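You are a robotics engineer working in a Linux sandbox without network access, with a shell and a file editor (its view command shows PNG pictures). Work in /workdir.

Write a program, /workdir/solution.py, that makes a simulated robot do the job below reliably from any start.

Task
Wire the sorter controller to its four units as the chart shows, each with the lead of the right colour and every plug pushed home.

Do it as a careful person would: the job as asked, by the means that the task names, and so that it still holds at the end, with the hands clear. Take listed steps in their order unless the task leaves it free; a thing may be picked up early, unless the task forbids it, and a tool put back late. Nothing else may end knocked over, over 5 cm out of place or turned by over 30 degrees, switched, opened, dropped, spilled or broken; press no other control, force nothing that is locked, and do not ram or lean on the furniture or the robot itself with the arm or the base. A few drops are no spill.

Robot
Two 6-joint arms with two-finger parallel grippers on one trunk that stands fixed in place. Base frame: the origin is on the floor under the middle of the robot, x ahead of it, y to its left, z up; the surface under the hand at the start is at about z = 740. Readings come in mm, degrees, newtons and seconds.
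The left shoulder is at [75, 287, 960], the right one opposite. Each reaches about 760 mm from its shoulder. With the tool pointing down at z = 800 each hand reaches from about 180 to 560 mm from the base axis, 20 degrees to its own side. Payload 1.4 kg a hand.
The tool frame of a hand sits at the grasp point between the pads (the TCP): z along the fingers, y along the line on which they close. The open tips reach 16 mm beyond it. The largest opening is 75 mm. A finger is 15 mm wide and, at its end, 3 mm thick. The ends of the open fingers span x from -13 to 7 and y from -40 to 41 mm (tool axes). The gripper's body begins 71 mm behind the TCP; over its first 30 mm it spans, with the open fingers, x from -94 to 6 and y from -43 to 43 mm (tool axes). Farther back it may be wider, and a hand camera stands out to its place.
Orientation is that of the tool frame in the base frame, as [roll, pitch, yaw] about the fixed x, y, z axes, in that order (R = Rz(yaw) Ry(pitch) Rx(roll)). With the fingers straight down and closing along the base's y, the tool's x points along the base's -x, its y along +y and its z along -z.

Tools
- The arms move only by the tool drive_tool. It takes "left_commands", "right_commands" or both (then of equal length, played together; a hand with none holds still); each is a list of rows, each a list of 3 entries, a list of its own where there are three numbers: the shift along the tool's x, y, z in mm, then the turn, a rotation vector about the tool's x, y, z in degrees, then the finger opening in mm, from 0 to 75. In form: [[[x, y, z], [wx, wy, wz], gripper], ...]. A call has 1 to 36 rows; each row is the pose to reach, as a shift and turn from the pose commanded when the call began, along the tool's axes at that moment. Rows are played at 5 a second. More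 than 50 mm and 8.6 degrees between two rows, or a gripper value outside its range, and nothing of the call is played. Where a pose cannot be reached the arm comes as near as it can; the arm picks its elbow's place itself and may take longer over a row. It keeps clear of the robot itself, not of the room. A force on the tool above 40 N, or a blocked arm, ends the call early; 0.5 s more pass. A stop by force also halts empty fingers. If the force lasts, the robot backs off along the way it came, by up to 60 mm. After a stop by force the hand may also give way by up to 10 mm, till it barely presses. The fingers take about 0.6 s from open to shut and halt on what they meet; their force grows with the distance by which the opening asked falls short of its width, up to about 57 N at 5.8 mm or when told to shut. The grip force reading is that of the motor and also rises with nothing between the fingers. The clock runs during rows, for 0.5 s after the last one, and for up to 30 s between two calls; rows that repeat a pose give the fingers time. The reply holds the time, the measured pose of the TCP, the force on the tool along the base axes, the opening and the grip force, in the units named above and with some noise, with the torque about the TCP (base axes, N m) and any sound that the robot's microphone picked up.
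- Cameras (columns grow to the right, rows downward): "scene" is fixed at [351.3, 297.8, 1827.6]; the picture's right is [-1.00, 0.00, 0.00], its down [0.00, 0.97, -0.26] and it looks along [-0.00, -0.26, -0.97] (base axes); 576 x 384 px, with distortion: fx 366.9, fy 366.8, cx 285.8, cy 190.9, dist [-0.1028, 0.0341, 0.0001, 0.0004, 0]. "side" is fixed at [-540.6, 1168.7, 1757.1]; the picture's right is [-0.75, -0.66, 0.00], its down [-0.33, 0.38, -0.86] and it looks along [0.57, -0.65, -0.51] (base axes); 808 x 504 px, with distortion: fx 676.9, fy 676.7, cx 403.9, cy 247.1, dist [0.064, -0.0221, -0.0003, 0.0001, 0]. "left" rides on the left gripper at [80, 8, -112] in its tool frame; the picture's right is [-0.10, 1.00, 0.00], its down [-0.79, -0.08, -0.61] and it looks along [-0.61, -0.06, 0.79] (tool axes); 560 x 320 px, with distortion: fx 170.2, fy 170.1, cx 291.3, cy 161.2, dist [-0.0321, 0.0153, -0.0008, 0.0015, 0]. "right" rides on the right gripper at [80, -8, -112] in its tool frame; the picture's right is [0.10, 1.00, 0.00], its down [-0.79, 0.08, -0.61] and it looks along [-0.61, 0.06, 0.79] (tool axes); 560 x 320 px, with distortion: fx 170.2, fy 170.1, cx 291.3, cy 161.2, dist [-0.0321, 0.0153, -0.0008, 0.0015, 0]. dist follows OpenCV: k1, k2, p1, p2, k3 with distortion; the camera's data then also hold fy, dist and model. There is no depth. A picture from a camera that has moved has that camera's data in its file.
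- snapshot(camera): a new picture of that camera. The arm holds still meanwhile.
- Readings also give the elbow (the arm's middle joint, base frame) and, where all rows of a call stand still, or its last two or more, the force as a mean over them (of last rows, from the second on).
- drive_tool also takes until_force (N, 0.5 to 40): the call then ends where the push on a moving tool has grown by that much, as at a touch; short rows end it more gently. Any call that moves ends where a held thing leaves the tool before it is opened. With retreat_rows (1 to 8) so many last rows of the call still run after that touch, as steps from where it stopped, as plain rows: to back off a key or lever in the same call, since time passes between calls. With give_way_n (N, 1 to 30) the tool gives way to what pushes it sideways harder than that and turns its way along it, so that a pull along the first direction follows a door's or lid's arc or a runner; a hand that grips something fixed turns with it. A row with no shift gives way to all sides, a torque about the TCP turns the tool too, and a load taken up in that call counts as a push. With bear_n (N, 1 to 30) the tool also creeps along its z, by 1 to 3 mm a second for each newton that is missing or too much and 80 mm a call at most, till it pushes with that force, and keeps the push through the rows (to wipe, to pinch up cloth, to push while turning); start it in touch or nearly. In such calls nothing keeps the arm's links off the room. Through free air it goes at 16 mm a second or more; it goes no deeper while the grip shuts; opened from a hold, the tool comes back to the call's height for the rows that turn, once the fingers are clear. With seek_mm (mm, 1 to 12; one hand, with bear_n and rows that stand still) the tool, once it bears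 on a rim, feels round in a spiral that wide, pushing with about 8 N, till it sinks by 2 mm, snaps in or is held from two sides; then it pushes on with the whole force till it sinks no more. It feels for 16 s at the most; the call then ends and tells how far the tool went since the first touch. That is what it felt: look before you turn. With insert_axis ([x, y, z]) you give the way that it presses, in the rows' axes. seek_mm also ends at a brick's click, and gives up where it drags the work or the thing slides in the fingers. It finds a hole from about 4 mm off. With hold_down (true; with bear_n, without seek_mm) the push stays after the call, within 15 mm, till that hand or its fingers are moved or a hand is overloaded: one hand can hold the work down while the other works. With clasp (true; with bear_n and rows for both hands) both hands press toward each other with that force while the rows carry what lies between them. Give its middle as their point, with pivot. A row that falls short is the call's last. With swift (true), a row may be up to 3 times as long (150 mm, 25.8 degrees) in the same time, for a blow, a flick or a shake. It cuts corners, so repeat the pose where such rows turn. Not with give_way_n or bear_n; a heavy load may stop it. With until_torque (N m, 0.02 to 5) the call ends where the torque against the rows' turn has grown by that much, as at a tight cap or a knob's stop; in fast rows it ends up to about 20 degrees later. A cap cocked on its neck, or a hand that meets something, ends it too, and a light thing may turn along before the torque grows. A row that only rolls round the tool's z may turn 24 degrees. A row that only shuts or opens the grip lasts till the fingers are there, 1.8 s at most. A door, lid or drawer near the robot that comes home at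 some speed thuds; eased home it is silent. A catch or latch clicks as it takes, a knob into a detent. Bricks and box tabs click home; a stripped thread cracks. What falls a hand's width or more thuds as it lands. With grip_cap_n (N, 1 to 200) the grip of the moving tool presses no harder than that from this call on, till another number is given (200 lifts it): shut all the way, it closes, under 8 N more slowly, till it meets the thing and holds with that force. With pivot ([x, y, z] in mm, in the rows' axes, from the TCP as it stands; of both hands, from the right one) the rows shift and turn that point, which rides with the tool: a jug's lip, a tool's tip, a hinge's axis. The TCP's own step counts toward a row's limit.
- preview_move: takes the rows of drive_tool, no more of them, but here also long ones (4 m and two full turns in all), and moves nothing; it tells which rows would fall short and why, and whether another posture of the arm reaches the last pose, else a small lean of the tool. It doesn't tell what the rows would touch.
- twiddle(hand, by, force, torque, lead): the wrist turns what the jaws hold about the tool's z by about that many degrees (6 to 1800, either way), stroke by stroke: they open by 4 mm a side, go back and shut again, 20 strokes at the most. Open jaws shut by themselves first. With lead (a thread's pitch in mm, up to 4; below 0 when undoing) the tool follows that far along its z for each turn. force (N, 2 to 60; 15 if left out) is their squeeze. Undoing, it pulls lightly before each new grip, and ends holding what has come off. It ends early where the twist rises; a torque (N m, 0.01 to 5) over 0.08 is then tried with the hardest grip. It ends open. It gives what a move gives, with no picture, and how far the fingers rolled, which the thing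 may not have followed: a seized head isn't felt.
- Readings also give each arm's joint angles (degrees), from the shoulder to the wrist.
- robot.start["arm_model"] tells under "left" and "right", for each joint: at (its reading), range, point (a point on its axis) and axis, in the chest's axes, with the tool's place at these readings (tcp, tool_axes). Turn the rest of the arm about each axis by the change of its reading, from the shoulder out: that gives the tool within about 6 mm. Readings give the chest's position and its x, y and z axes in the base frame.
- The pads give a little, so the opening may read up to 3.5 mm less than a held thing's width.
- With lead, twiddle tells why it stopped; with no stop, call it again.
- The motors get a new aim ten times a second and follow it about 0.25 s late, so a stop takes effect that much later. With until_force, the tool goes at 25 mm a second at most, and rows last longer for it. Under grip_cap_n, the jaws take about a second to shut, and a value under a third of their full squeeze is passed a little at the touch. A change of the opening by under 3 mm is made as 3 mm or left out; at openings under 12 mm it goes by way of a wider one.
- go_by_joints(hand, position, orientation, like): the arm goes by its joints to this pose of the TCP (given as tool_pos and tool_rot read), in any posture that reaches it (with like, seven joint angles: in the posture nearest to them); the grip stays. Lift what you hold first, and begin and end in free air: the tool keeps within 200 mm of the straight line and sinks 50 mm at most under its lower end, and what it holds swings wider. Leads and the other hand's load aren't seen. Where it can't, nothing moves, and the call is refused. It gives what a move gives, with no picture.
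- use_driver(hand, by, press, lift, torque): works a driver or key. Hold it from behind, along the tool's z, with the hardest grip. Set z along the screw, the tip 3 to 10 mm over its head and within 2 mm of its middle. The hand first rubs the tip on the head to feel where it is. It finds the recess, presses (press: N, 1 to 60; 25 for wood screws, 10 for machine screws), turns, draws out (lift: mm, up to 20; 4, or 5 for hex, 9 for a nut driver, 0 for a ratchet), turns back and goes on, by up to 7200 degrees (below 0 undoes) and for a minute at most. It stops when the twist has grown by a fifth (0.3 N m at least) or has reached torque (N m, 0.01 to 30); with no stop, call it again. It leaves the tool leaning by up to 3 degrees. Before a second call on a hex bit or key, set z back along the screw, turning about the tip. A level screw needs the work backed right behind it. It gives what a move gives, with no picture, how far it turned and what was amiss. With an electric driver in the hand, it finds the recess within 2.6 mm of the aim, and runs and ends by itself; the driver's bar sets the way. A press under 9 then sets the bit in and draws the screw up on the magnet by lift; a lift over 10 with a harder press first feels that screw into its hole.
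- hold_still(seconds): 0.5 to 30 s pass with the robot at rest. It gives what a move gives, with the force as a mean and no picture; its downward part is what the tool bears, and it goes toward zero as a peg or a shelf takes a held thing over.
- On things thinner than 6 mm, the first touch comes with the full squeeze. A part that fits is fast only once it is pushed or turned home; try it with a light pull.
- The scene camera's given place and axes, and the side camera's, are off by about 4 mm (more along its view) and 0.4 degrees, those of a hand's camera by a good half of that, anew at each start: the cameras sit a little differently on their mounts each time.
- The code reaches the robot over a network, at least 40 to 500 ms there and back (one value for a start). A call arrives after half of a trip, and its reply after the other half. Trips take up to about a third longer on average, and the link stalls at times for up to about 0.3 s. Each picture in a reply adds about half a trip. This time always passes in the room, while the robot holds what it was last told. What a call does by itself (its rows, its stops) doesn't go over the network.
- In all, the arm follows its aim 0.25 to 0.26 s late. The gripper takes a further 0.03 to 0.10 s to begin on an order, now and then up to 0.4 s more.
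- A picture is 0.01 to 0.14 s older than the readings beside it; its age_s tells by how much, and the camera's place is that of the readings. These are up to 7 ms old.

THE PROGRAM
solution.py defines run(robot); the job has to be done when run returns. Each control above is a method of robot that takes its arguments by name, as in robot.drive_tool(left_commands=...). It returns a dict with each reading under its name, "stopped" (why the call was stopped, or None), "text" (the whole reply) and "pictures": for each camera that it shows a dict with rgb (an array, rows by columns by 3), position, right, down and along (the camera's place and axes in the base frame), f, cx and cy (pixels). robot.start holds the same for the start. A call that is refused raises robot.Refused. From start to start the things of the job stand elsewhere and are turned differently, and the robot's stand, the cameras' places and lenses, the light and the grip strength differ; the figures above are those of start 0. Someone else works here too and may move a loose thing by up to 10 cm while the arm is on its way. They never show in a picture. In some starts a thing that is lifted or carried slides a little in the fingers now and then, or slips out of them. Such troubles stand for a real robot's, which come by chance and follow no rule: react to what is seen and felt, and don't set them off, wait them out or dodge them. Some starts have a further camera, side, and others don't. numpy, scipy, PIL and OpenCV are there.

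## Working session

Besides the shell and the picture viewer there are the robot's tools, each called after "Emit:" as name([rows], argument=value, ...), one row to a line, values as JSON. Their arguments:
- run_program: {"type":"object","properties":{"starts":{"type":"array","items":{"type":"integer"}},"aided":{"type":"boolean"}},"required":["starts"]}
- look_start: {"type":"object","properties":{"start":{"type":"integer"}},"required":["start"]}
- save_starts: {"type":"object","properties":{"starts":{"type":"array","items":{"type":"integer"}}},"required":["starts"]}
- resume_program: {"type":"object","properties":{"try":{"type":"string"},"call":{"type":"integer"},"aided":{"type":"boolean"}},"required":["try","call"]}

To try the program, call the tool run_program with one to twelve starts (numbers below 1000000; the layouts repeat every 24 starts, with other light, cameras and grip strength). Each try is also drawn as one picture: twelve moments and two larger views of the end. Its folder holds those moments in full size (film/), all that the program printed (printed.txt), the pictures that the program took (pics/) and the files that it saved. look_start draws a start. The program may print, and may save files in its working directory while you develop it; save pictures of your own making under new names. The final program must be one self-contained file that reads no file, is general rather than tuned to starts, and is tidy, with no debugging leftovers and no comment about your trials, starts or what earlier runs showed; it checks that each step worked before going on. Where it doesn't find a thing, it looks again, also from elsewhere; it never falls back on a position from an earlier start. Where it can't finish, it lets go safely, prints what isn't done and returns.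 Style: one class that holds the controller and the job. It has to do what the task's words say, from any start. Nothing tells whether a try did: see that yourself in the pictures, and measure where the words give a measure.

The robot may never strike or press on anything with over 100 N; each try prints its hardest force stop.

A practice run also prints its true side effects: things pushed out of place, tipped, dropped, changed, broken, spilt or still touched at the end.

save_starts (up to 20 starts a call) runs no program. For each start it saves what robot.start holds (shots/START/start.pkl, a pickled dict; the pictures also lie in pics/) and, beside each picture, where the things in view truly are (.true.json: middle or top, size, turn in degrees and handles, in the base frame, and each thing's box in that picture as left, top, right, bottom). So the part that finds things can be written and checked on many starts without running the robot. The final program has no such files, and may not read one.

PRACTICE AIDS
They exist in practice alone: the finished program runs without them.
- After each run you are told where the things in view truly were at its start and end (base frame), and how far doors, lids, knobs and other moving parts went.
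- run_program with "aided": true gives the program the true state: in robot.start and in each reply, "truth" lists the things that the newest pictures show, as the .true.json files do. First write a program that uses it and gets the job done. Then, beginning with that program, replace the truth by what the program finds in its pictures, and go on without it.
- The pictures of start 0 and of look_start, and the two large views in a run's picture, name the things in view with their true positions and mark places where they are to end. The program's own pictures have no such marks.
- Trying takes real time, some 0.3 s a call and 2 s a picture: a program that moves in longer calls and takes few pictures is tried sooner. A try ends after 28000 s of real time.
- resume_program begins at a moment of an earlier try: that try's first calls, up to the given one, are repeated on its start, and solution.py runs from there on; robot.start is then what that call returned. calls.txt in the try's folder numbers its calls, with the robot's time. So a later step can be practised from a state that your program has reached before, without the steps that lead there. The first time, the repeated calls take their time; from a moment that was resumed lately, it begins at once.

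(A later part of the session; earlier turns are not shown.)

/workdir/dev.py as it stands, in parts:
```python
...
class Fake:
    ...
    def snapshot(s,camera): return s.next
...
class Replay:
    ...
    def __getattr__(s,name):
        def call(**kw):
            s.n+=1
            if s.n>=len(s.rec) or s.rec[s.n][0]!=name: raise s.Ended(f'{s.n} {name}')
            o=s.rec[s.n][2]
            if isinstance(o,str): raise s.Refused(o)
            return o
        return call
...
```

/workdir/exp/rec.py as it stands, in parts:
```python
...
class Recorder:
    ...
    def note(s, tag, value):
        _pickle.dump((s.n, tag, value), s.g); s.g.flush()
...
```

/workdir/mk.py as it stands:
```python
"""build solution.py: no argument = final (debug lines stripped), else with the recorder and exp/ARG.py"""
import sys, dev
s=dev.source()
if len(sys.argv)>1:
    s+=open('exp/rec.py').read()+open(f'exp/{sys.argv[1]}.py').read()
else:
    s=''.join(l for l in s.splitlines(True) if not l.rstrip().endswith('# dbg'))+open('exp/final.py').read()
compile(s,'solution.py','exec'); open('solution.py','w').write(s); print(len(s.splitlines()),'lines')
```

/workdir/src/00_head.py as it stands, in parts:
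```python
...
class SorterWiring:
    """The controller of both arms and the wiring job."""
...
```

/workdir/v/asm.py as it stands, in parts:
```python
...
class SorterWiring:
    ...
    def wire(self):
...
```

```bash
cd /workdir && cat src/60_plan.py src/70_find.py
```

```text
    # ------------------------------------------------------------------ planning

    def socket_pose(self, socket, x=0.0, y=0.0, z=0.0):
        return self.pose((x, self.SOCKETS[socket] + y, self.SOCKET_Z + z))

    def colour_of(self, socket):
        return next(colour for colour, sockets in self.CHART.items() if socket in sockets)

    def empty_sockets(self, colour):
        return [socket for socket in self.CHART[colour] if socket not in self.seated]

    def hand_points(self, opening):
        """Points on the fingers, the gripper's body and the camera, in the tool frame."""
        shares = np.linspace(0, 0.5, 5)[:, None, None, None]
        finger = (self.FINGER[:, None] * shares + self.FINGER * (1 - shares)).reshape(-1, 3) + (0, opening / 2, 0)
        blocks = [self.grid(*np.linspace(low, high, 7).T) for low, high in self.HAND_BLOCKS]
        return np.vstack([finger, finger * (1, -1, 1), *blocks])

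    @staticmethod
    def distance(points, solids):
        """How near the points come to any of the solids; below zero if inside."""
        return min(np.maximum(low - points, points - high).max(1).min() for low, high in solids)

    def clearance(self, pose, opening):
        """How far the hand keeps from the boxes, the seated plugs and the other things on the bench."""
        seated = [((-50, self.SOCKETS[socket] - 8, 30), (0, self.SOCKETS[socket] + 8, 45)) for socket in self.seated]
        return self.distance(self.apply(pose, self.hand_points(opening)), [*self.row_solids(), *seated, *self.KEEP_OUT])

    def neighbours(self, plug):
        return [other for plugs in self.loose.values() for other in plugs if other is not plug]

    def elbow_room(self, pose, opening, plug):
        """How far the hand keeps from the loose plugs but this one."""
        points = self.apply(pose, self.hand_points(opening))
        solids = [self.body_solid(), ((-42, -4, -7), (12, 4, 4))]
        return min([50.0] + [self.distance(self.apply(np.linalg.inv(other.pose), points), solids)
                             for other in self.neighbours(plug)])

    def ease(self, hand, pose):
        """How easily a hand takes a pose; below zero if it is out of reach."""
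        joints, miss = self.solve_joints(hand, self.as_read(hand, pose))
        limits = self.arms[hand].limits
        if miss > 1 or np.minimum(joints - limits[:, 0], limits[:, 1] - joints).min() < 5:
            return -50.0
        return min(joints[2] - 35, 3 * (157 - joints[2]))

    def best_hand(self, *poses):
        """The hand that takes all the poses most easily, and how easily; the one at work is preferred."""
        eases = {hand: min(self.ease(hand, pose) for pose in poses) for hand in self.HANDS}
        hand = max(eases, key=lambda hand: eases[hand] + 12 * (eases[hand] > 12 and not self.arms[hand].parked))
        return hand, eases[hand]

    def grasp_pose(self, plug, back=0.0, up=0.0, aside=0.0):
        """The tool's pose at the grip on a plug, or so far back and up from it."""
        yaw, pitch, _ = self.angles(plug)
        x, y, z = self.apply(plug, self.GRIP)
        tip = self.apply(self.pose((x, y, max(z, 1.5)), yaw), (-back, aside, up))
        return self.hand_pose(tip, yaw, self.TILT + np.clip(pitch, 0, 5))

    def plan_grasp(self, plug):
        """An opening and a sideways shift with which the fingers can come down on a plug, or None."""
        plans = []
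        for opening, aside in ((34, 0), (30, 0), (30, 2), (30, -2), (26, 0), (26, 2), (26, -2)):
            poses = [self.grasp_pose(plug.pose, back, up, aside) for back, up in ((0, 0), *self.APPROACH)]
            if min(self.clearance(pose, opening) for pose in poses) > 4:
                room = min(self.elbow_room(poses[0], opening, plug), opening / 2 - 8 - abs(aside))
                plans.append((room, opening, aside))
        return max(plans)[1:] if plans and max(plans)[0] > 1.5 else None

    def free_spot(self, plug, socket, hand):
        """A clear place on the bench for a plug, if possible where a hand can take it to its socket."""
        def cost(spot):
            x, y = spot
            crowd = sum(max(0, 60 - np.hypot((x - other.pose[0, 3]) / 2, y - other.pose[1, 3]))
                        for other in self.neighbours(plug))
            crowd += sum(max(0, 45 - abs(y - self.SOCKETS[other])) for other in self.seated)
            return 4 * crowd + abs(x + 65) + 0.5 * abs(y - self.SOCKETS[socket]) + 0.3 * abs(y - plug.pose[1, 3])

        spots = sorted(self.grid((-50, -65, -85, -105), self.SOCKETS[socket] + np.arange(-200, 201, 15.0)), key=cost)
        spots = [self.pose((x, y, 7)) for x, y in spots if abs(y) < 440]
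        seat = self.grasp_pose(self.socket_pose(socket))
        for spot in spots:
            grasp = self.grasp_pose(spot)
            if self.ease(hand, grasp) > 0 and self.best_hand(grasp, seat)[1] > 0:
                return spot
        return spots[0]

    def plug_for(self, socket):
        """The loose plug that belongs in a socket, as it was last seen, or None."""
        colour = self.colour_of(socket)
        plugs, (inner, outer) = self.loose[colour], self.CHART[colour]
        side = np.sign(self.SOCKETS[outer])
        plugs = sorted(plugs, key=lambda plug: side * plug.pose[1, 3])
        if len(plugs) == 1 and len(self.empty_sockets(colour)) == 2:
            return plugs[0] if (side * plugs[0].pose[1, 3] > 230) == (socket == outer) else None
        return plugs[0 if socket == inner else -1] if plugs else None

    def urgency(self, socket):
        """The crowded middle is cleared first, and no lead is laid over a loose plug if it can be helped."""
        inner, outer = self.CHART[self.colour_of(socket)]
        plug, side = self.plug_for(socket), np.sign(self.SOCKETS[outer]) * (1 if socket == inner else -1)
        urgency = 3.0 * (socket == inner) - 2.0 * self.failures[socket] - 2.5 * (plug is None)
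        lead = np.array([(-20, 0), (-60, 0), (-90, 12), (-115, 35), (-135, 70), (-150, 110)]) * (1, side)
        lead[:, 1] += self.SOCKETS[socket]
        for other in self.neighbours(plug):
            gap = np.linalg.norm(lead - self.apply(other.pose, (-14, 0, 0))[:2], axis=1).min()
            urgency -= np.clip((60 - gap) / 35, 0, 1) * (other.colour != self.colour_of(socket))
        if plug is not None:
            urgency += np.clip((-plug.pose[0, 3] - 120) / 15, 0, 3.5)
        return urgency

    # ------------------------------------------------------------------ searching

    def view_pose(self, x, y):
        """A pose from which the hand's camera has a good view of a place on the bench."""
        return self.hand_pose((np.clip(x - 85, -175, -45), np.clip(y, -430, 430), self.FREE_HEIGHT),
                              0, np.interp(x, (-170, -70), (18, 30)))

    def view_from(self, pose, hand=None):
        """Looks from a pose and notes the plugs that lie in view."""
        hand = hand or self.best_hand(pose)[0]
        self.travel(hand, pose, 75.0)
        view = self.look(hand)
        for colour in self.CHART:
            wanted = len(self.empty_sockets(colour))
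            fresh = self.find_plugs(view, colour) if wanted else []
            known = [plug for plug in self.loose[colour] if all(self.apart(plug, other) > 110 for other in fresh)]
            for plug in known:
                plug.score -= 0.25 if self.in_plain_view(view, plug) else 0.0
            self.loose[colour] = sorted((plug for plug in fresh + known if plug.score > 1.25),
                                        key=lambda plug: -plug.score)[:wanted]
        log(self.robot.n, "view", hand, f1(self.tip(hand)), "%.2f" % view.match.agree, *["%s%s%.1f(%d,%d,%d,%d)" % (c[0], "*" * (p.view is view), p.score, *p.pose[:2, 3], *self.angles(p.pose)[:2]) for c in self.CHART for p in self.loose[c]])  # dbg
        return view

    def in_plain_view(self, view, plug):
        middle = self.apply(plug.pose, [(-14, 0, 0)])
        return (np.linalg.norm(middle - view.pose[:3, 3]) < 350
                and self.sample(view.free * (view.boxes == 0), self.pixels(view, middle))[0] > 0.9)

    def locate(self, socket):
        """The plug for a socket, just seen from near by; it is searched for if it is not where it was."""
        plug, seat = self.plug_for(socket), self.grasp_pose(self.socket_pose(socket))
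        expected = plug.pose[:2, 3] if plug else (-40, 1.3 * self.SOCKETS[socket])
        places = sorted(self.SEARCH, key=lambda place: np.hypot(*np.subtract(place, expected)))[:8]
        visited = None
        while True:
            if plug is not None and visited is not plug:
                pose = self.view_pose(*plug.pose[:2, 3])
                hand, ease = self.best_hand(pose, self.grasp_pose(plug.pose), seat)
                view, visited = self.view_from(pose, hand if ease > 0 else None), plug
                plug = self.plug_for(socket)
                if plug is not None and plug.view is view:
                    return plug
            elif places:
                self.view_from(self.view_pose(*places.pop(0)))
                plug = self.plug_for(socket)
            else:
                return None

    def refine(self, view, pose):
        """A lying plug's pose after a fit of its edges, and how well they agree."""
        prior = np.diag([0.03, 0.03, 0.07, 2, 2, 0.5]) ** 2
        found = self.fit(view, self.plug_edges, np.linalg.inv(view.pose) @ pose, prior, (3, 2, 1.5))
        return view.pose @ found.pose, found.agree

    def follow_plug(self, view, plug):
        """Updates a plug's pose from a close picture; tells whether it still seems to lie there."""
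        seen = [other for other in self.find_plugs(view, plug.colour, plug.pose[:2, 3], 45) if other.score > 1.45]
        fits = [self.refine(view, other.pose) for other in [plug] + seen[:1]]
        pose, agree = max(fits, key=lambda fit: fit[1])
        log(self.robot.n, "   follow", "%.2f" % view.match.agree, *[f1(p[:3, 3]) + f1(self.angles(p)) + "%.2f" % a for p, a in fits], *["%.2f" % o.score for o in seen])  # dbg
        if agree > 0.68:
            plug.pose = pose
        elif seen and self.apart(seen[0], plug) > 6:
            plug.pose = seen[0].pose
        return bool(seen) or agree > (0.3 if plug.colour == "white" else 0.6)

    def trace(self, plug):
        """The course of a plug's lead in the picture that showed it: x, y, heading and how well it shows."""
        view, step = plug.view, 6.0
        signs = np.where((view.unblocked > 0) & (view.boxes == 0), view.colours[plug.colour], 0.25)
        signs = cv2.GaussianBlur(np.float32(signs), (0, 0), 0.7)
        starts = self.grid(np.arange(-6, 7, 2.0), np.radians(np.arange(-20, 21, 10.0)))
        places = self.apply(plug.pose, [(-40, aside, 0) for aside in starts[:, 0]])[:, :2]
        paths = np.c_[places, np.radians(self.angles(plug.pose)[0]) + starts[:, 1], np.zeros(len(starts))][:, None]
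        scores, bends = np.zeros(len(paths)), np.radians([-18, -9, -3, 3, 9, 18])
        for number in range(26):
            paths, scores = np.repeat(paths, len(bends), 0), (scores[:, None] - 2 * bends ** 2).ravel()
            heading = paths[:, -1, 2] + np.resize(bends, len(paths))
            places = paths[:, -1, :2] - step * np.c_[np.cos(heading), np.sin(heading)]
            shown = self.sample(signs, self.pixels(view, np.c_[places, np.full(len(places), max(2.5, 6.0 - number))]))
            paths = np.concatenate([paths, np.c_[places, heading, shown][:, None]], axis=1)
            order = np.argsort(-(scores + shown))
            distinct = np.unique(np.round(paths[order, -1, :3] / (1.5, 1.5, 0.15)), axis=0, return_index=True)[1]
            kept = order[np.sort(distinct)[:80]]
            paths, scores = paths[kept], (scores + shown)[kept]
        course = paths[0, 1:]
        course[:, 2] = np.degrees(np.convolve(np.pad(course[:, 2], 1, "edge"), np.ones(3) / 3, "valid"))
        return course
```

```bash
cd /workdir && cat src/80_job.py exp/rec.py exp/job.py dev.py show.py lay.py
```

```text
    # ------------------------------------------------------------------ handling plugs

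    def holds_plug(self, hand):
        return 11.0 < self.reading[hand + "_width"] < 17.5

    def let_go(self, hand, opening=28.0):
        """Opens the fingers and draws the hand back and up."""
        self.set_fingers(hand, opening, grip_cap_n=200)
        self.move(hand, self.pose((-4, 0, 22)) @ self.tool(hand), *self.way_up(hand), step=16)

    def pick(self, hand, plug, opening, aside):
        """Takes a plug from the bench; gives its pose in the tool frame, or None."""
        self.park(self.HANDS[1 - self.HANDS.index(hand)])
        if self.arms[hand].parked:
            self.view_from(self.view_pose(*plug.pose[:2, 3]), hand)
        self.arms[hand].opening = opening
        plug.pose = max((self.refine(plug.view, plug.pose), (plug.pose, 0.7)), key=lambda fit: fit[1])[0]
        over = [self.grasp_pose(plug.pose, 25, 85, aside)]
        for (back, up), step in zip(self.APPROACH, (24, 8)):
            self.move(hand, *over, self.grasp_pose(plug.pose, back, up, aside), step=step)
            over = []
            if not self.follow_plug(self.look(hand), plug) or not self.plan_grasp(plug):
                return None
        target = self.grasp_pose(plug.pose, aside=aside)
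        for _ in range(3):
            self.move(hand, target, step=6)
            self.look(hand)
            miss = self.apply(np.linalg.inv(plug.pose), self.tip(hand)) - self.GRIP
            log(self.robot.n, "   miss", f1(miss), self.reading[hand + "_wrist_force"])  # dbg
            if -4 < miss[0] < 3 and abs(miss[1]) < 6 and miss[2] < 2.5:
                break
        if miss[2] > 5:
            return None
        self.set_fingers(hand, 0.0, grip_cap_n=200)
        log(self.robot.n, "   shut", self.reading[hand + "_width"], self.reading[hand + "_grasp_force"])  # dbg
        if not self.holds_plug(hand):
            self.let_go(hand, opening)
            return None
        view = self.look(hand)
        grip = np.linalg.inv(self.tool(hand)) @ plug.pose
        middle = self.apply(grip, (-19, 0, 0)) * (1, 0, 1)
        lean = self.pose(middle) @ np.diag([-1.0, 1, -1, 1]) @ self.pose(pitch=np.degrees(np.arctan2(-grip[2, 0], -grip[0, 0])))
        return self.measure_grip(view, lean @ self.pose((19, 0, 0)))

    def measure_grip(self, view, grip):
        """Where the held plug sits in the tool frame, given where it is believed to sit."""
        prior = np.diag([0.01, 0.04, 0.01, 1.0, 1.2, 1.2]) ** 2
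        fits = [self.fit(view, self.plug_edges, np.linalg.inv(view.on_tool) @ grip @ self.pose((0, y, 0)),
                         prior, (2.5, 2, 1.5), np.ones_like(view.free)) for y in (0, -2.2, 2.2)]
        found = max(fits, key=lambda fit: fit.agree + 0.05 * (fit is fits[0]))
        D = np.linalg.inv(grip) @ view.on_tool @ found.pose; log(self.robot.n, "   grip", f1(D[:3, 3]), f1(self.angles(D)), "%.2f" % found.agree, "tip", f1(self.apply(np.linalg.inv(view.on_tool @ found.pose), self.FINGERTIP)), "row %.2f" % view.match.agree); self.robot.note("grip", view.pose @ found.pose)  # dbg
        return view.on_tool @ found.pose if found.agree > 0.55 else grip

    def carry(self, hand, grip, place):
        """Takes the held plug over the others to a pose; tells whether it is still held."""
        plug, to_tool = self.tool(hand) @ grip, np.linalg.inv(grip)
        x, y = plug[:2, 3]
        height = self.CARRY_HEIGHT if abs(y - place[1, 3]) > 25 or self.seated else place[2, 3] + 5
        back = min(x - 12, -50) if x > -140 else x
        lifted = self.pose((back - x, 0, max(0, 30 - plug[2, 3]))) @ plug
        over = self.pose((min(place[0, 3], -55), place[1, 3], height))
        stations = [lifted, self.pose((0, 0, height - lifted[2, 3])) @ lifted, over, place]
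        self.move(hand, *[station @ to_tool for station in stations], step=18)
        return self.holds_plug(hand)

    def put_down(self, hand, grip, plug, socket):
        """Lays the held plug on a clear place, to be taken afresh."""
        spot = self.free_spot(plug, socket, hand)
        log(self.robot.n, "put down", f1(spot[:3, 3]))  # dbg
        if self.carry(hand, grip, self.pose((0, 0, 12)) @ spot):
            self.move(hand, self.pose((0, 0, 1)) @ spot @ np.linalg.inv(grip), step=6)
        plug.pose = spot
        self.let_go(hand, 34.0)

    def haul(self, plug, socket):
        """Draws a plug that the fingers cannot get at to a clear place by its lead."""
        others = sum(plug.view.colours[colour] for colour in self.CHART if colour != plug.colour)
        others = np.float32(others * (plug.view.boxes == 0))
        course, options = self.trace(plug), []
        shown = np.convolve(course[:, 3], np.ones(5) / 5, "same")
        for number, (x, y, heading, _) in enumerate(course):
            around = self.apply(self.pose((x, y, 3), heading), self.grid((-8, 0, 8), np.arange(-20, 21, 4.0), [0]))
            cost = 6 * number + 900 * self.sample(others, self.pixels(plug.view, around)).mean() + 100 * (1 - shown[number])
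            if number > 2 and shown[number] > 0.35 and x > -205:
                options += [(cost + abs(skew) + abs(roll), number, self.hand_pose((x, y, 0), heading + skew, 25, roll))
                            for skew in (0, -20, 20, -35, 35) for roll in (0, -15, 15)]
        for _, number, pose in sorted(options, key=lambda option: option[0]):
            above = self.pose((0, 0, 30)) @ pose
            if min(self.clearance(pose, 30), self.clearance(above, 30), self.elbow_room(pose, 30, None) + 2) > 5:
                hand, ease = self.best_hand(pose)
                if ease > 0:
                    log(self.robot.n, "haul", hand, number, f1(course[number]), f1(self.angles(pose)))  # dbg
                    return self.pull(hand, pose, plug, 46 + 6 * number, self.free_spot(plug, socket, hand))
        log(self.robot.n, "no haul", f1(shown))  # dbg

    def pull(self, hand, pose, plug, length, spot):
        """Pinches a lead with the hand in that pose, so far behind its plug, and draws the plug to a spot."""
        if self.arms[hand].parked:
            self.view_from(self.view_pose(*plug.pose[:2, 3]), hand)
        self.travel(hand, self.pose((0, 0, self.FREE_HEIGHT)) @ pose, 30.0)
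        for up, step in ((25, 16), (-2, 6)):
            self.move(hand, self.pose((0, 0, up)) @ pose, step=step)
            self.look(hand)
        if self.tip(hand)[2] > 0.5:
            self.move(hand, self.pose((0, 0, -4)) @ pose, step=6)
        width = self.set_fingers(hand, 0.0, grip_cap_n=20)
        log(self.robot.n, "   pinch", width, f1(self.tip(hand)))  # dbg
        if 0.8 < width < 7:
            end = self.hand_pose((max(spot[0, 3] - length, -230), spot[1, 3], 8), 0, 25)
            self.move(hand, self.pose((-15, 0, 10)) @ pose, end, step=12)
            plug.pose = spot
        self.let_go(hand, 30.0)

    # ------------------------------------------------------------------ plugging in

    def pin_place(self, hand, pin, socket):
        """Where the pin's end is, from the middle of the socket's mouth."""
        return (np.linalg.inv(self.socket_pose(socket)) @ self.tool(hand) @ pin)[:3, 3]

    def press_pin(self, hand, pin, socket, places, pushes):
        poses = [self.socket_pose(socket, *place) @ np.linalg.inv(pin) for place in places]
        return self.press(hand, poses, pushes, pin[:3, 3])

    def feel_for_socket(self, hand, pin, socket, height, side):
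        """Rubs the pin to and fro over the box's face toward a height; tells whether the socket caught it."""
        x, y, z = self.pin_place(hand, pin, socket)
        sweep = side * np.r_[8 * np.sin(np.arange(1, 18) * np.pi / 4), 11, 13, 13]
        heights = np.interp(np.arange(len(sweep)), (1, 14), (z, height))
        self.press_pin(hand, pin, socket, np.c_[np.full(len(sweep), x), sweep, heights], np.full(len(sweep), 2.5))
        log(self.robot.n, "   feel", height, f1((x, y, z)), f1(self.pin_place(hand, pin, socket)))  # dbg
        return abs(self.pin_place(hand, pin, socket)[1]) < 3.8

    def push_home(self, hand, pin, socket):
        """Pushes the caught pin in, harder each time; tells whether it went in at all."""
        start = self.pin_place(hand, pin, socket)
        for peak in (22, 26, 30):
            place = self.pin_place(hand, pin, socket)
            pushes = np.array([0.15, 0.45, 0.75, 1, 1, 0.65, 0.3, 0.1]) * peak
            places = place + np.outer((0, 1, 2, 4, 4, 4, 4, 4), (1, 0, 0))
            went_on = self.press_pin(hand, pin, socket, places, pushes)
            advance = self.pin_place(hand, pin, socket)[0] - start[0]
            log(self.robot.n, "   push", peak, f1(self.pin_place(hand, pin, socket)), self.snapped)  # dbg
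            if self.snapped or not went_on or advance < 1.8:
                break
        return self.snapped or advance >= 1.8

    def insert(self, hand, grip, socket):
        """Plugs the held plug in and lets go; gives up, still holding it, if the socket is not found."""
        length = self.PIN[self.colour_of(socket)]
        for attempt in range(2):
            grip = self.measure_grip(self.look(hand), grip)
            pin = grip @ self.pose((length, 0, 0))
            if not self.holds_plug(hand) or self.clearance(self.socket_pose(socket) @ np.linalg.inv(grip), 15) < 0:
                return False
            self.move(hand, self.socket_pose(socket, -7) @ np.linalg.inv(pin), step=7)
            trim = (self.pin_place(hand, pin, socket) - (-7, 0, 0)) * 0.6
            self.look(hand)
            self.snapped = False
            self.move(hand, self.socket_pose(socket, *(-trim + (1, 0, 0))) @ np.linalg.inv(pin), step=2.5)
            log(self.robot.n, "   trim", f1(trim))  # dbg
            for number, height in enumerate((0, 2.5, -2.5, 5, -5)):
                if self.feel_for_socket(hand, pin, socket, height, (-1) ** number) and self.push_home(hand, pin, socket):
                    self.press_pin(hand, pin, socket, [self.pin_place(hand, pin, socket)] * 2, (0, 0))
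                    self.let_go(hand)
                    return True
                if not self.holds_plug(hand) or self.arms[hand].adrift:
                    break
            self.move(hand, self.socket_pose(socket, *self.STAND_OFF) @ np.linalg.inv(grip), step=7)
            if self.arms[hand].adrift:
                self.resync(hand)
        return False

    def seat(self, view, socket):
        """How far a socket's plug stands out in a picture, or None if there is no plug in it."""
        colour = self.colour_of(socket)
        signs, scores = self.evidence(view, colour, (-1,)), []
        gaps = np.arange(-2, 14, 1.0)
        for gap in gaps:
            template, corner = self.plug_template(view, colour, self.socket_pose(socket, -gap))
            window = np.indices(template.shape)[::-1].transpose(1, 2, 0) + corner
            scores.append(np.sum(self.sample(signs, window, cv2.INTER_NEAREST) * template))
        log(self.robot.n, "   seat", socket, gaps[np.argmax(scores)], "%.2f" % max(scores), "row %.2f" % view.match.agree)  # dbg
        return gaps[np.argmax(scores)] if max(scores) > 0.6 else None

    def connect(self, socket):
        """One try at getting the right plug into a socket; tells whether it went home."""
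        log(self.robot.n, "== connect", socket, self.reading["t"])  # dbg
        plug = self.locate(socket)
        if plug is None:
            return False
        plan, grasp = self.plan_grasp(plug), self.grasp_pose(plug.pose)
        hand, ease = self.best_hand(grasp, self.grasp_pose(self.socket_pose(socket)))
        if ease < 0:
            hand = self.best_hand(grasp)[0]
        if plan is None or self.ease(hand, grasp) < 0 or self.misses[socket] >= 2:
            self.misses[socket] = 0
            self.haul(plug, socket)
            return False
        log(self.robot.n, "pick", hand, plan, round(ease))  # dbg
        grip = self.pick(hand, plug, *plan)
        if grip is None:
            self.misses[socket] += 1
            return False
        if ease >= 0 and self.carry(hand, grip, self.socket_pose(socket, *self.STAND_OFF)) and self.insert(hand, grip, socket):
            self.travel(hand, self.hand_pose((-45, self.SOCKETS[socket], self.FREE_HEIGHT), 0, 10), 75.0)
            gap = self.seat(self.look(hand), socket)
            if self.snapped:
                self.loose[plug.colour] = [other for other in self.loose[plug.colour] if self.apart(plug, other) > 60]
                return True
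        elif self.holds_plug(hand):
            self.put_down(hand, grip, plug, socket)
        else:
            self.let_go(hand)
        return False

    # ------------------------------------------------------------------ the job

    def wire(self):
        self.row = self.find_row("scene")[0]
        for hand, side in zip(self.HANDS, (1, -1)):
            for y in (370, 100):
                self.view_from(self.view_pose(-90, side * y), hand)
        while True:
            open_sockets = [socket for socket in self.SOCKETS if socket not in self.seated and self.failures[socket] < 4]
            if not open_sockets:
                break
            socket = max(open_sockets, key=self.urgency)
            if self.connect(socket):
                self.seated.append(socket)
            else:
                self.failures[socket] += 1
        for hand in self.HANDS:
            self.park(hand)
        log("END", self.reading["t"], "missing", [socket for socket in self.SOCKETS if socket not in self.seated], self.failures)  # dbg


# ---------------------------------------------------------------- development recorder
import pickle as _pickle, time as _time, traceback as _tb
np.set_printoptions(precision=1, suppress=True, linewidth=220)
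_LOG = []
def log(*a):
    if not _LOG: _LOG.append(open("log.txt", "w"))
    print(*a, file=_LOG[0], flush=True)
class Recorder:
    def __init__(s, robot):
        s.r = robot; s.start = robot.start; s.Refused = robot.Refused; s.n = 0; s.g = open("notes.pkl", "wb")
        s.f = open("rec.pkl", "wb"); _pickle.dump(("start", {}, s.start), s.f)
    def note(s, tag, value):
        _pickle.dump((s.n, tag, value), s.g); s.g.flush()
    def __getattr__(s, name):
        def call(**kw):
            try:
                o = getattr(s.r, name)(**kw)
            except s.Refused as e:
                _pickle.dump((name, kw, "REFUSED " + str(e)), s.f); log("REFUSED", name, e); raise
            s.n += 1
            _pickle.dump((name, kw, dict(o)), s.f); s.f.flush()
            return o
        return call
def f1(a): return '[' + ' '.join('%.1f' % x for x in a) + ']'
def run(robot):
    J = SorterWiring(Recorder(robot))
    try:
        J.wire()
    except Exception:
        log(_tb.format_exc()); raise
"""offline helpers: assemble the class, replay saved pictures"""
import glob, pickle, types, numpy as np, cv2, os
np.set_printoptions(precision=2,suppress=True,linewidth=200)
def source(parts=None):
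    return ''.join(open(f).read() for f in sorted(glob.glob('/workdir/src/*.py')))
def load():
    m=types.ModuleType('sol'); exec(compile(source(),'/workdir/v/asm.py','exec'),m.__dict__); open('/workdir/v/asm.py','w').write(source()); return m
class Fake:
    def __init__(s,start): s.start=start; s.next=None
    def snapshot(s,camera): return s.next
def draw(J,view,edges,pose,im,k,col=(0,255,0)):
    e=edges(np.linalg.inv(pose)[:3,3],1.5); uv=J.project(view,J.apply(pose,e[:,:3]))
    for a in uv:
        if a[0]>-999: cv2.circle(im,tuple(np.int32(((a+.5)*k-.5)*8)),7,col,-1,cv2.LINE_AA,3)
def big(view,k): return cv2.resize(np.uint8(255*view.rgb[...,::-1]**.8),None,fx=k,fy=k,interpolation=cv2.INTER_CUBIC)
def records(run):
    f=open(glob.glob(f'/workdir/runs/{run}/rec.pkl')[0],'rb'); out=[]
    while True:
        try: out.append(pickle.load(f))
        except EOFError: return out
class Replay:
    class Refused(Exception): pass
    class Ended(BaseException): pass
    def __init__(s,run): s.rec=records(run); s.start=s.rec[0][2]; s.n=0
    def __getattr__(s,name):
        def call(**kw):
            s.n+=1
            if s.n>=len(s.rec) or s.rec[s.n][0]!=name: raise s.Ended(f'{s.n} {name}')
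            o=s.rec[s.n][2]
            if isinstance(o,str): raise s.Refused(o)
            return o
        return call
def replay_views(m,run,upto=10**9):
    """runs look() over every hand picture of a recorded run"""
    R=records(run); f=Fake(R[0][2]); J=m.SorterWiring(f); out={}
    for n,(name,kw,o) in enumerate(R[:upto+1]):
        if n==0 or isinstance(o,str): continue
        if name=='snapshot':
            f.next=o
            if kw['camera']=='scene': J.row,_=J.find_row('scene')
            elif kw['camera'] in J.HANDS: out[n]=J.look(kw['camera']); out[n].tool=J.tool(kw['camera']); out[n].reading=J.reading
        elif 't' in o: J.reading=o
    return J,out
def zoom(J,v,P,K=8,size=(300,220),extra=()):
    im=big(v,K); 
    raw=im.copy(); draw(J,v,J.plug_edges,np.linalg.inv(v.pose)@P,im,K)
    for pts in extra:
        for a in J.pixels(v,J.apply(P,pts)): cv2.circle(im,tuple(np.int32((a+.5)*K)),2,(255,0,255),-1)
    c=np.int32(J.pixels(v,J.apply(P,[(-14,0,0)]))[0]*K); c=np.clip(c,size,[560*K-size[0],320*K-size[1]])
    return [i[c[1]-size[1]:c[1]+size[1],c[0]-size[0]:c[0]+size[0]][::-1,::-1] for i in (raw,im)]
"""show.py RUN n1 n2 ... : crops of the hand pictures of a recorded run"""
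from dev import *
from montage import mont
import sys
def crop(o,n,K=3,box=(75,215,200,380)):
    c,p=list(o['pictures'].items())[0]; im=p['rgb'][...,::-1]
    if c in('left','right'): im=im[::-1,::-1]
    if box: im=im[box[0]:box[1],box[2]:box[3]]
    im=cv2.resize(np.uint8(255*(im/255.)**.8),None,fx=K,fy=K,interpolation=cv2.INTER_CUBIC); cv2.putText(im,f'{n}{c[0]}',(3,16),0,.6,(255,0,255),2); return im
if __name__=='__main__':
    R=records(sys.argv[1]); full='f' in sys.argv; ns=[int(a) for a in sys.argv[2:] if a!='f']
    near=lambda n:next(k for k in range(n,0,-1) if R[k][0]=='snapshot')
    ims=[crop(R[near(n)][2],near(n),1,None) if full else crop(R[near(n)][2],near(n),2.5,(100,240,190,370)) for n in ns]
    cv2.imwrite('/workdir/v/a.png',mont(ims,min(len(ims),3 if full else 4)))
from geo import *
from montage import mont
def top(p,z,xr=(200,760),yr=(-620,620),k=0.6):
    R,t=camRt(p)
    xs=np.arange(xr[1],xr[0],-1/k); ys=np.arange(yr[1],yr[0],-1/k)
    X=np.stack(np.broadcast_arrays(xs[:,None],ys[None,:],z),-1)
    uv=proj(p,R,t,X).astype(np.float32)
    return cv2.remap(p['rgb'][...,::-1].copy(),uv[...,0],uv[...,1],cv2.INTER_CUBIC)
def truth(s):
    th={}
    for f in glob.glob(f'shots/{s}/pics/*.true.json'):
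        for t in json.load(open(f))['things']: th[(t['name'],tuple(t['centre']))]=t
    return list(th.values())
if __name__=='__main__':
  for b in range(2):
    ims=[]
    for s in range(12*b,12*b+12):
        st=pickle.load(open(f'shots/{s}/start.pkl','rb'))
        c='scene' if s not in(6,18) else 'side'
        im=top(st['pictures'][c],810.,k=.5)
        for x in range(300,701,100): cv2.line(im,(0,int((760-x)*.5)),(8,int((760-x)*.5)),(0,0,255))
        for t in truth(s):
            if 'plug' in t['name']:
                c=np.array(t['centre'][:2]); a=np.radians(t['yaw']+90); d=np.array([np.cos(a),np.sin(a)]); n=np.array([-d[1],d[0]])
                q=np.array([c+d*i*20+n*j*8 for i,j in[(1,1),(1,-1),(-1,-1),(-1,1)]])
                cv2.polylines(im,[np.int32(np.c_[620-q[:,1],760-q[:,0]]*.5*8)],True,(255,0,255),1,cv2.LINE_AA,3)
        cv2.putText(im,str(s),(15,20),0,0.7,(0,0,255),2); ims.append(im)
    cv2.imwrite(f'v/lay{b}.png',mont(ims,3))
```

```bash
cd /workdir && python3 - <<'E'
import re
s=open('dev.py').read()
s=s.replace("m=types.ModuleType('sol'); exec(","m=types.ModuleType('sol'); m.log=lambda *a:(print(*a) if m.verbose else None); m.verbose=False; m.f1=lambda a:'[' + ' '.join('%.1f' % x for x in a) + ']'; exec(")
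s=s.replace("    def snapshot(s,camera): return s.next","    n=0\n    def note(s,*a): pass\n    def snapshot(s,camera): return s.next")
s=s.replace("    def __getattr__(s,name):\n        def call(**kw):\n            s.n+=1","    def note(s,*a): pass\n    def __getattr__(s,name):\n        def call(**kw):\n            s.n+=1")
open('dev.py','w').write(s)
E
cat > exp/final.py <<'E'


def run(robot):
    SorterWiring(robot).wire()
E
python3 mk.py job; df -h /workdir | tail -1; du -sh runs
```

```text
1184 lines
/dev/vda        252G  3.4G   78G   5% /
478M	runs
```

Emit:
run_program(starts=[7,20,12,0], aided=true)

```text
start 7: the program ran to its end; ended at 572 s after 305 calls; force stops 0; side effects: none; picture: runs/013_start7/film.png
truly, at the start (base frame, mm): yellow lead middle [379.0, 231.0, 744.0]; yellow plug middle [496.0, 415.0, 747.0], turned -99.0 degrees; yellow plug middle [432.0, 30.0, 747.0], turned -99.0 degrees; red lead middle [357.0, 239.0, 743.0]; red plug middle [391.0, 393.0, 747.0], turned -79.0 degrees; red plug middle [446.0, 108.0, 747.0], turned -79.0 degrees; white lead middle [293.0, -195.0, 743.0]; white plug middle [412.0, -17.0, 747.0], turned -100.0 degrees; white plug middle [346.0, -402.0, 747.0], turned -100.0 degrees; blue lead middle [407.0, -260.0, 743.0]; blue plug middle [430.0, -103.0, 747.0], turned -74.0 degrees; blue plug middle [509.0, -382.0, 747.0], turned -74.0 degrees
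truly, at the end (base frame, mm): yellow lead middle [361.0, 131.0, 755.0]; yellow plug middle [476.0, 295.0, 778.0], turned -90.0 degrees; yellow plug middle [473.0, 29.0, 778.0], turned -85.0 degrees; red lead middle [381.0, 69.0, 750.0]; red plug middle [371.0, 243.0, 747.0], turned -47.0 degrees; red plug middle [474.0, -70.0, 778.0], turned -90.0 degrees; white lead middle [347.0, -50.0, 756.0]; white plug middle [473.0, 80.0, 778.0], turned -89.0 degrees; white plug middle [474.0, -180.0, 778.0], turned -90.0 degrees; blue lead middle [403.0, -147.0, 762.0]; blue plug middle [465.0, 13.0, 749.0], turned -45.0 degrees; blue plug middle [475.0, -285.0, 778.0], turned -90.0 degrees; bearing ball middle [397.0, -613.0, 761.0], turned -90.0 degrees; sorting cup middle [493.0, -535.0, 762.0], turned -90.0 degrees; bearing ball middle [439.0, -613.0, 761.0], turned -90.0 degrees; bearing ball middle [397.0, -655.0, 761.0], turned -90.0 degrees

start 20: the program ran to its end; ended at 579 s after 373 calls; force stops 1, the hardest at 40 N; side effects: none; picture: runs/013_start20/film.png
truly, at the start (base frame, mm): yellow lead middle [335.0, 225.0, 743.0]; yellow plug middle [429.0, 418.0, 747.0], turned -91.0 degrees; yellow plug middle [419.0, 28.0, 747.0], turned -91.0 degrees; red lead middle [422.0, 160.0, 743.0]; red plug middle [455.0, 314.0, 747.0], turned -79.0 degrees; red plug middle [513.0, 30.0, 747.0], turned -79.0 degrees; white lead middle [362.0, -220.0, 743.0]; white plug middle [472.0, -37.0, 747.0], turned -97.0 degrees; white plug middle [426.0, -424.0, 747.0], turned -97.0 degrees; blue lead middle [374.0, -226.0, 743.0]; blue plug middle [438.0, -81.0, 747.0], turned -90.0 degrees; blue plug middle [440.0, -371.0, 747.0],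 turned -90.0 degrees
truly, at the end (base frame, mm): yellow lead middle [400.0, 155.0, 757.0]; yellow plug middle [523.0, 295.0, 778.0], turned -91.0 degrees; yellow plug middle [523.0, 29.0, 778.0], turned -85.0 degrees; red lead middle [448.0, 57.0, 759.0]; red plug middle [524.0, 190.0, 778.0], turned -90.0 degrees; red plug middle [523.0, -71.0, 778.0], turned -87.0 degrees; white lead middle [396.0, -44.0, 756.0]; white plug middle [518.0, 82.0, 779.0], turned -96.0 degrees; white plug middle [524.0, -180.0, 778.0], turned -89.0 degrees; blue lead middle [447.0, -152.0, 764.0]; blue plug middle [525.0, -20.0, 778.0], turned -90.0 degrees; blue plug middle [525.0, -285.0, 778.0], turned -90.0 degrees; bearing ball middle [447.0, -613.0, 761.0], turned -90.0 degrees; bearing ball middle [489.0, -613.0, 761.0], turned -90.0 degrees; bearing ball middle [447.0, -655.0, 761.0], turned -90.0 degrees; sorting cup middle [543.0, -535.0, 762.0], turned -90.0 degrees

start 12: the program ran to its end; ended at 635 s after 390 calls; force stops 0; side effects: none; picture: runs/013_start12/film.png
truly, at the start (base frame, mm): yellow lead middle [305.0, 224.0, 717.0]; yellow plug middle [398.0, 406.0, 749.0], turned -92.0 degrees; yellow plug middle [382.0, 33.0, 749.0], turned -95.0 degrees; red lead middle [410.0, 169.0, 743.0]; red plug middle [439.0, 324.0, 747.0], turned -77.0 degrees; red plug middle [504.0, 41.0, 747.0], turned -77.0 degrees; white lead middle [338.0, -176.0, 743.0]; white plug middle [455.0, -2.0, 747.0], turned -102.0 degrees; white plug middle [398.0, -380.0, 747.0], turned -97.0 degrees; blue lead middle [421.0, -234.0, 743.0]; blue plug middle [482.0, -88.0, 747.0], turned -89.0 degrees; blue plug middle [489.0, -378.0, 747.0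], turned -89.0 degrees
truly, at the end (base frame, mm): yellow lead middle [333.0, 18.0, 666.0]; yellow plug middle [280.0, 35.0, 437.0], turned 81.0 degrees; yellow plug middle [524.0, 29.0, 778.0], turned -87.0 degrees; red lead middle [411.0, -43.0, 758.0]; red plug middle [522.0, -70.0, 777.0], turned -90.0 degrees; red plug middle [450.0, -67.0, 747.0], turned -40.0 degrees; white lead middle [451.0, -61.0, 764.0]; white plug middle [520.0, 79.0, 778.0], turned -88.0 degrees; white plug middle [524.0, -180.0, 778.0], turned -90.0 degrees; blue lead middle [450.0, -151.0, 759.0]; blue plug middle [525.0, -20.0, 778.0], turned -93.0 degrees; blue plug middle [525.0, -285.0, 778.0], turned -90.0 degrees; bearing ball middle [447.0, -613.0, 761.0], turned -90.0 degrees; bearing ball middle [489.0, -613.0, 761.0], turned -90.0 degrees; bearing ball middle [447.0, -655.0, 761.0], turned -90.0 degrees; sorting cup middle [543.0, -535.0, 762.0], turned -90.0 degrees

start 0: the program ran to its end; ended at 498 s after 262 calls; force stops 0; side effects: none; picture: runs/013_start0/film.png
truly, at the start (base frame, mm): yellow lead middle [353.0, 197.0, 743.0]; yellow plug middle [455.0, 386.0, 747.0], turned -94.0 degrees; yellow plug middle [429.0, -3.0, 747.0], turned -94.0 degrees; red lead middle [392.0, 200.0, 743.0]; red plug middle [458.0, 343.0, 747.0], turned -91.0 degrees; red plug middle [451.0, 53.0, 747.0], turned -91.0 degrees; white lead middle [414.0, -306.0, 743.0]; white plug middle [458.0, -80.0, 747.0], turned -78.0 degrees; white plug middle [538.0, -462.0, 747.0], turned -78.0 degrees; blue lead middle [430.0, -294.0, 743.0]; blue plug middle [530.0, -171.0, 747.0], turned -105.0 degrees; blue plug middle [454.0, -451.0, 747.0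], turned -105.0 degrees
truly, at the end (base frame, mm): yellow lead middle [350.0, 106.0, 756.0]; yellow plug middle [476.0, 245.0, 778.0], turned -90.0 degrees; yellow plug middle [475.0, -20.0, 778.0], turned -89.0 degrees; red lead middle [392.0, 11.0, 766.0]; red plug middle [474.0, 140.0, 778.0], turned -90.0 degrees; red plug middle [472.0, -120.0, 777.0], turned -90.0 degrees; white lead middle [358.0, -137.0, 754.0]; white plug middle [474.0, 30.0, 778.0], turned -90.0 degrees; white plug middle [473.0, -230.0, 778.0], turned -90.0 degrees; blue lead middle [396.0, -202.0, 766.0]; blue plug middle [475.0, -70.0, 778.0], turned -91.0 degrees; blue plug middle [475.0, -335.0, 778.0], turned -90.0 degrees; sorting cup middle [493.0, -585.0, 762.0], turned -90.0 degrees; bearing ball middle [397.0, -663.0, 761.0], turned -90.0 degrees; bearing ball middle [439.0, -663.0, 761.0], turned -90.0 degrees; scrap tray middle [558.0, 530.0, 755.0], turned -90.0 degrees
```

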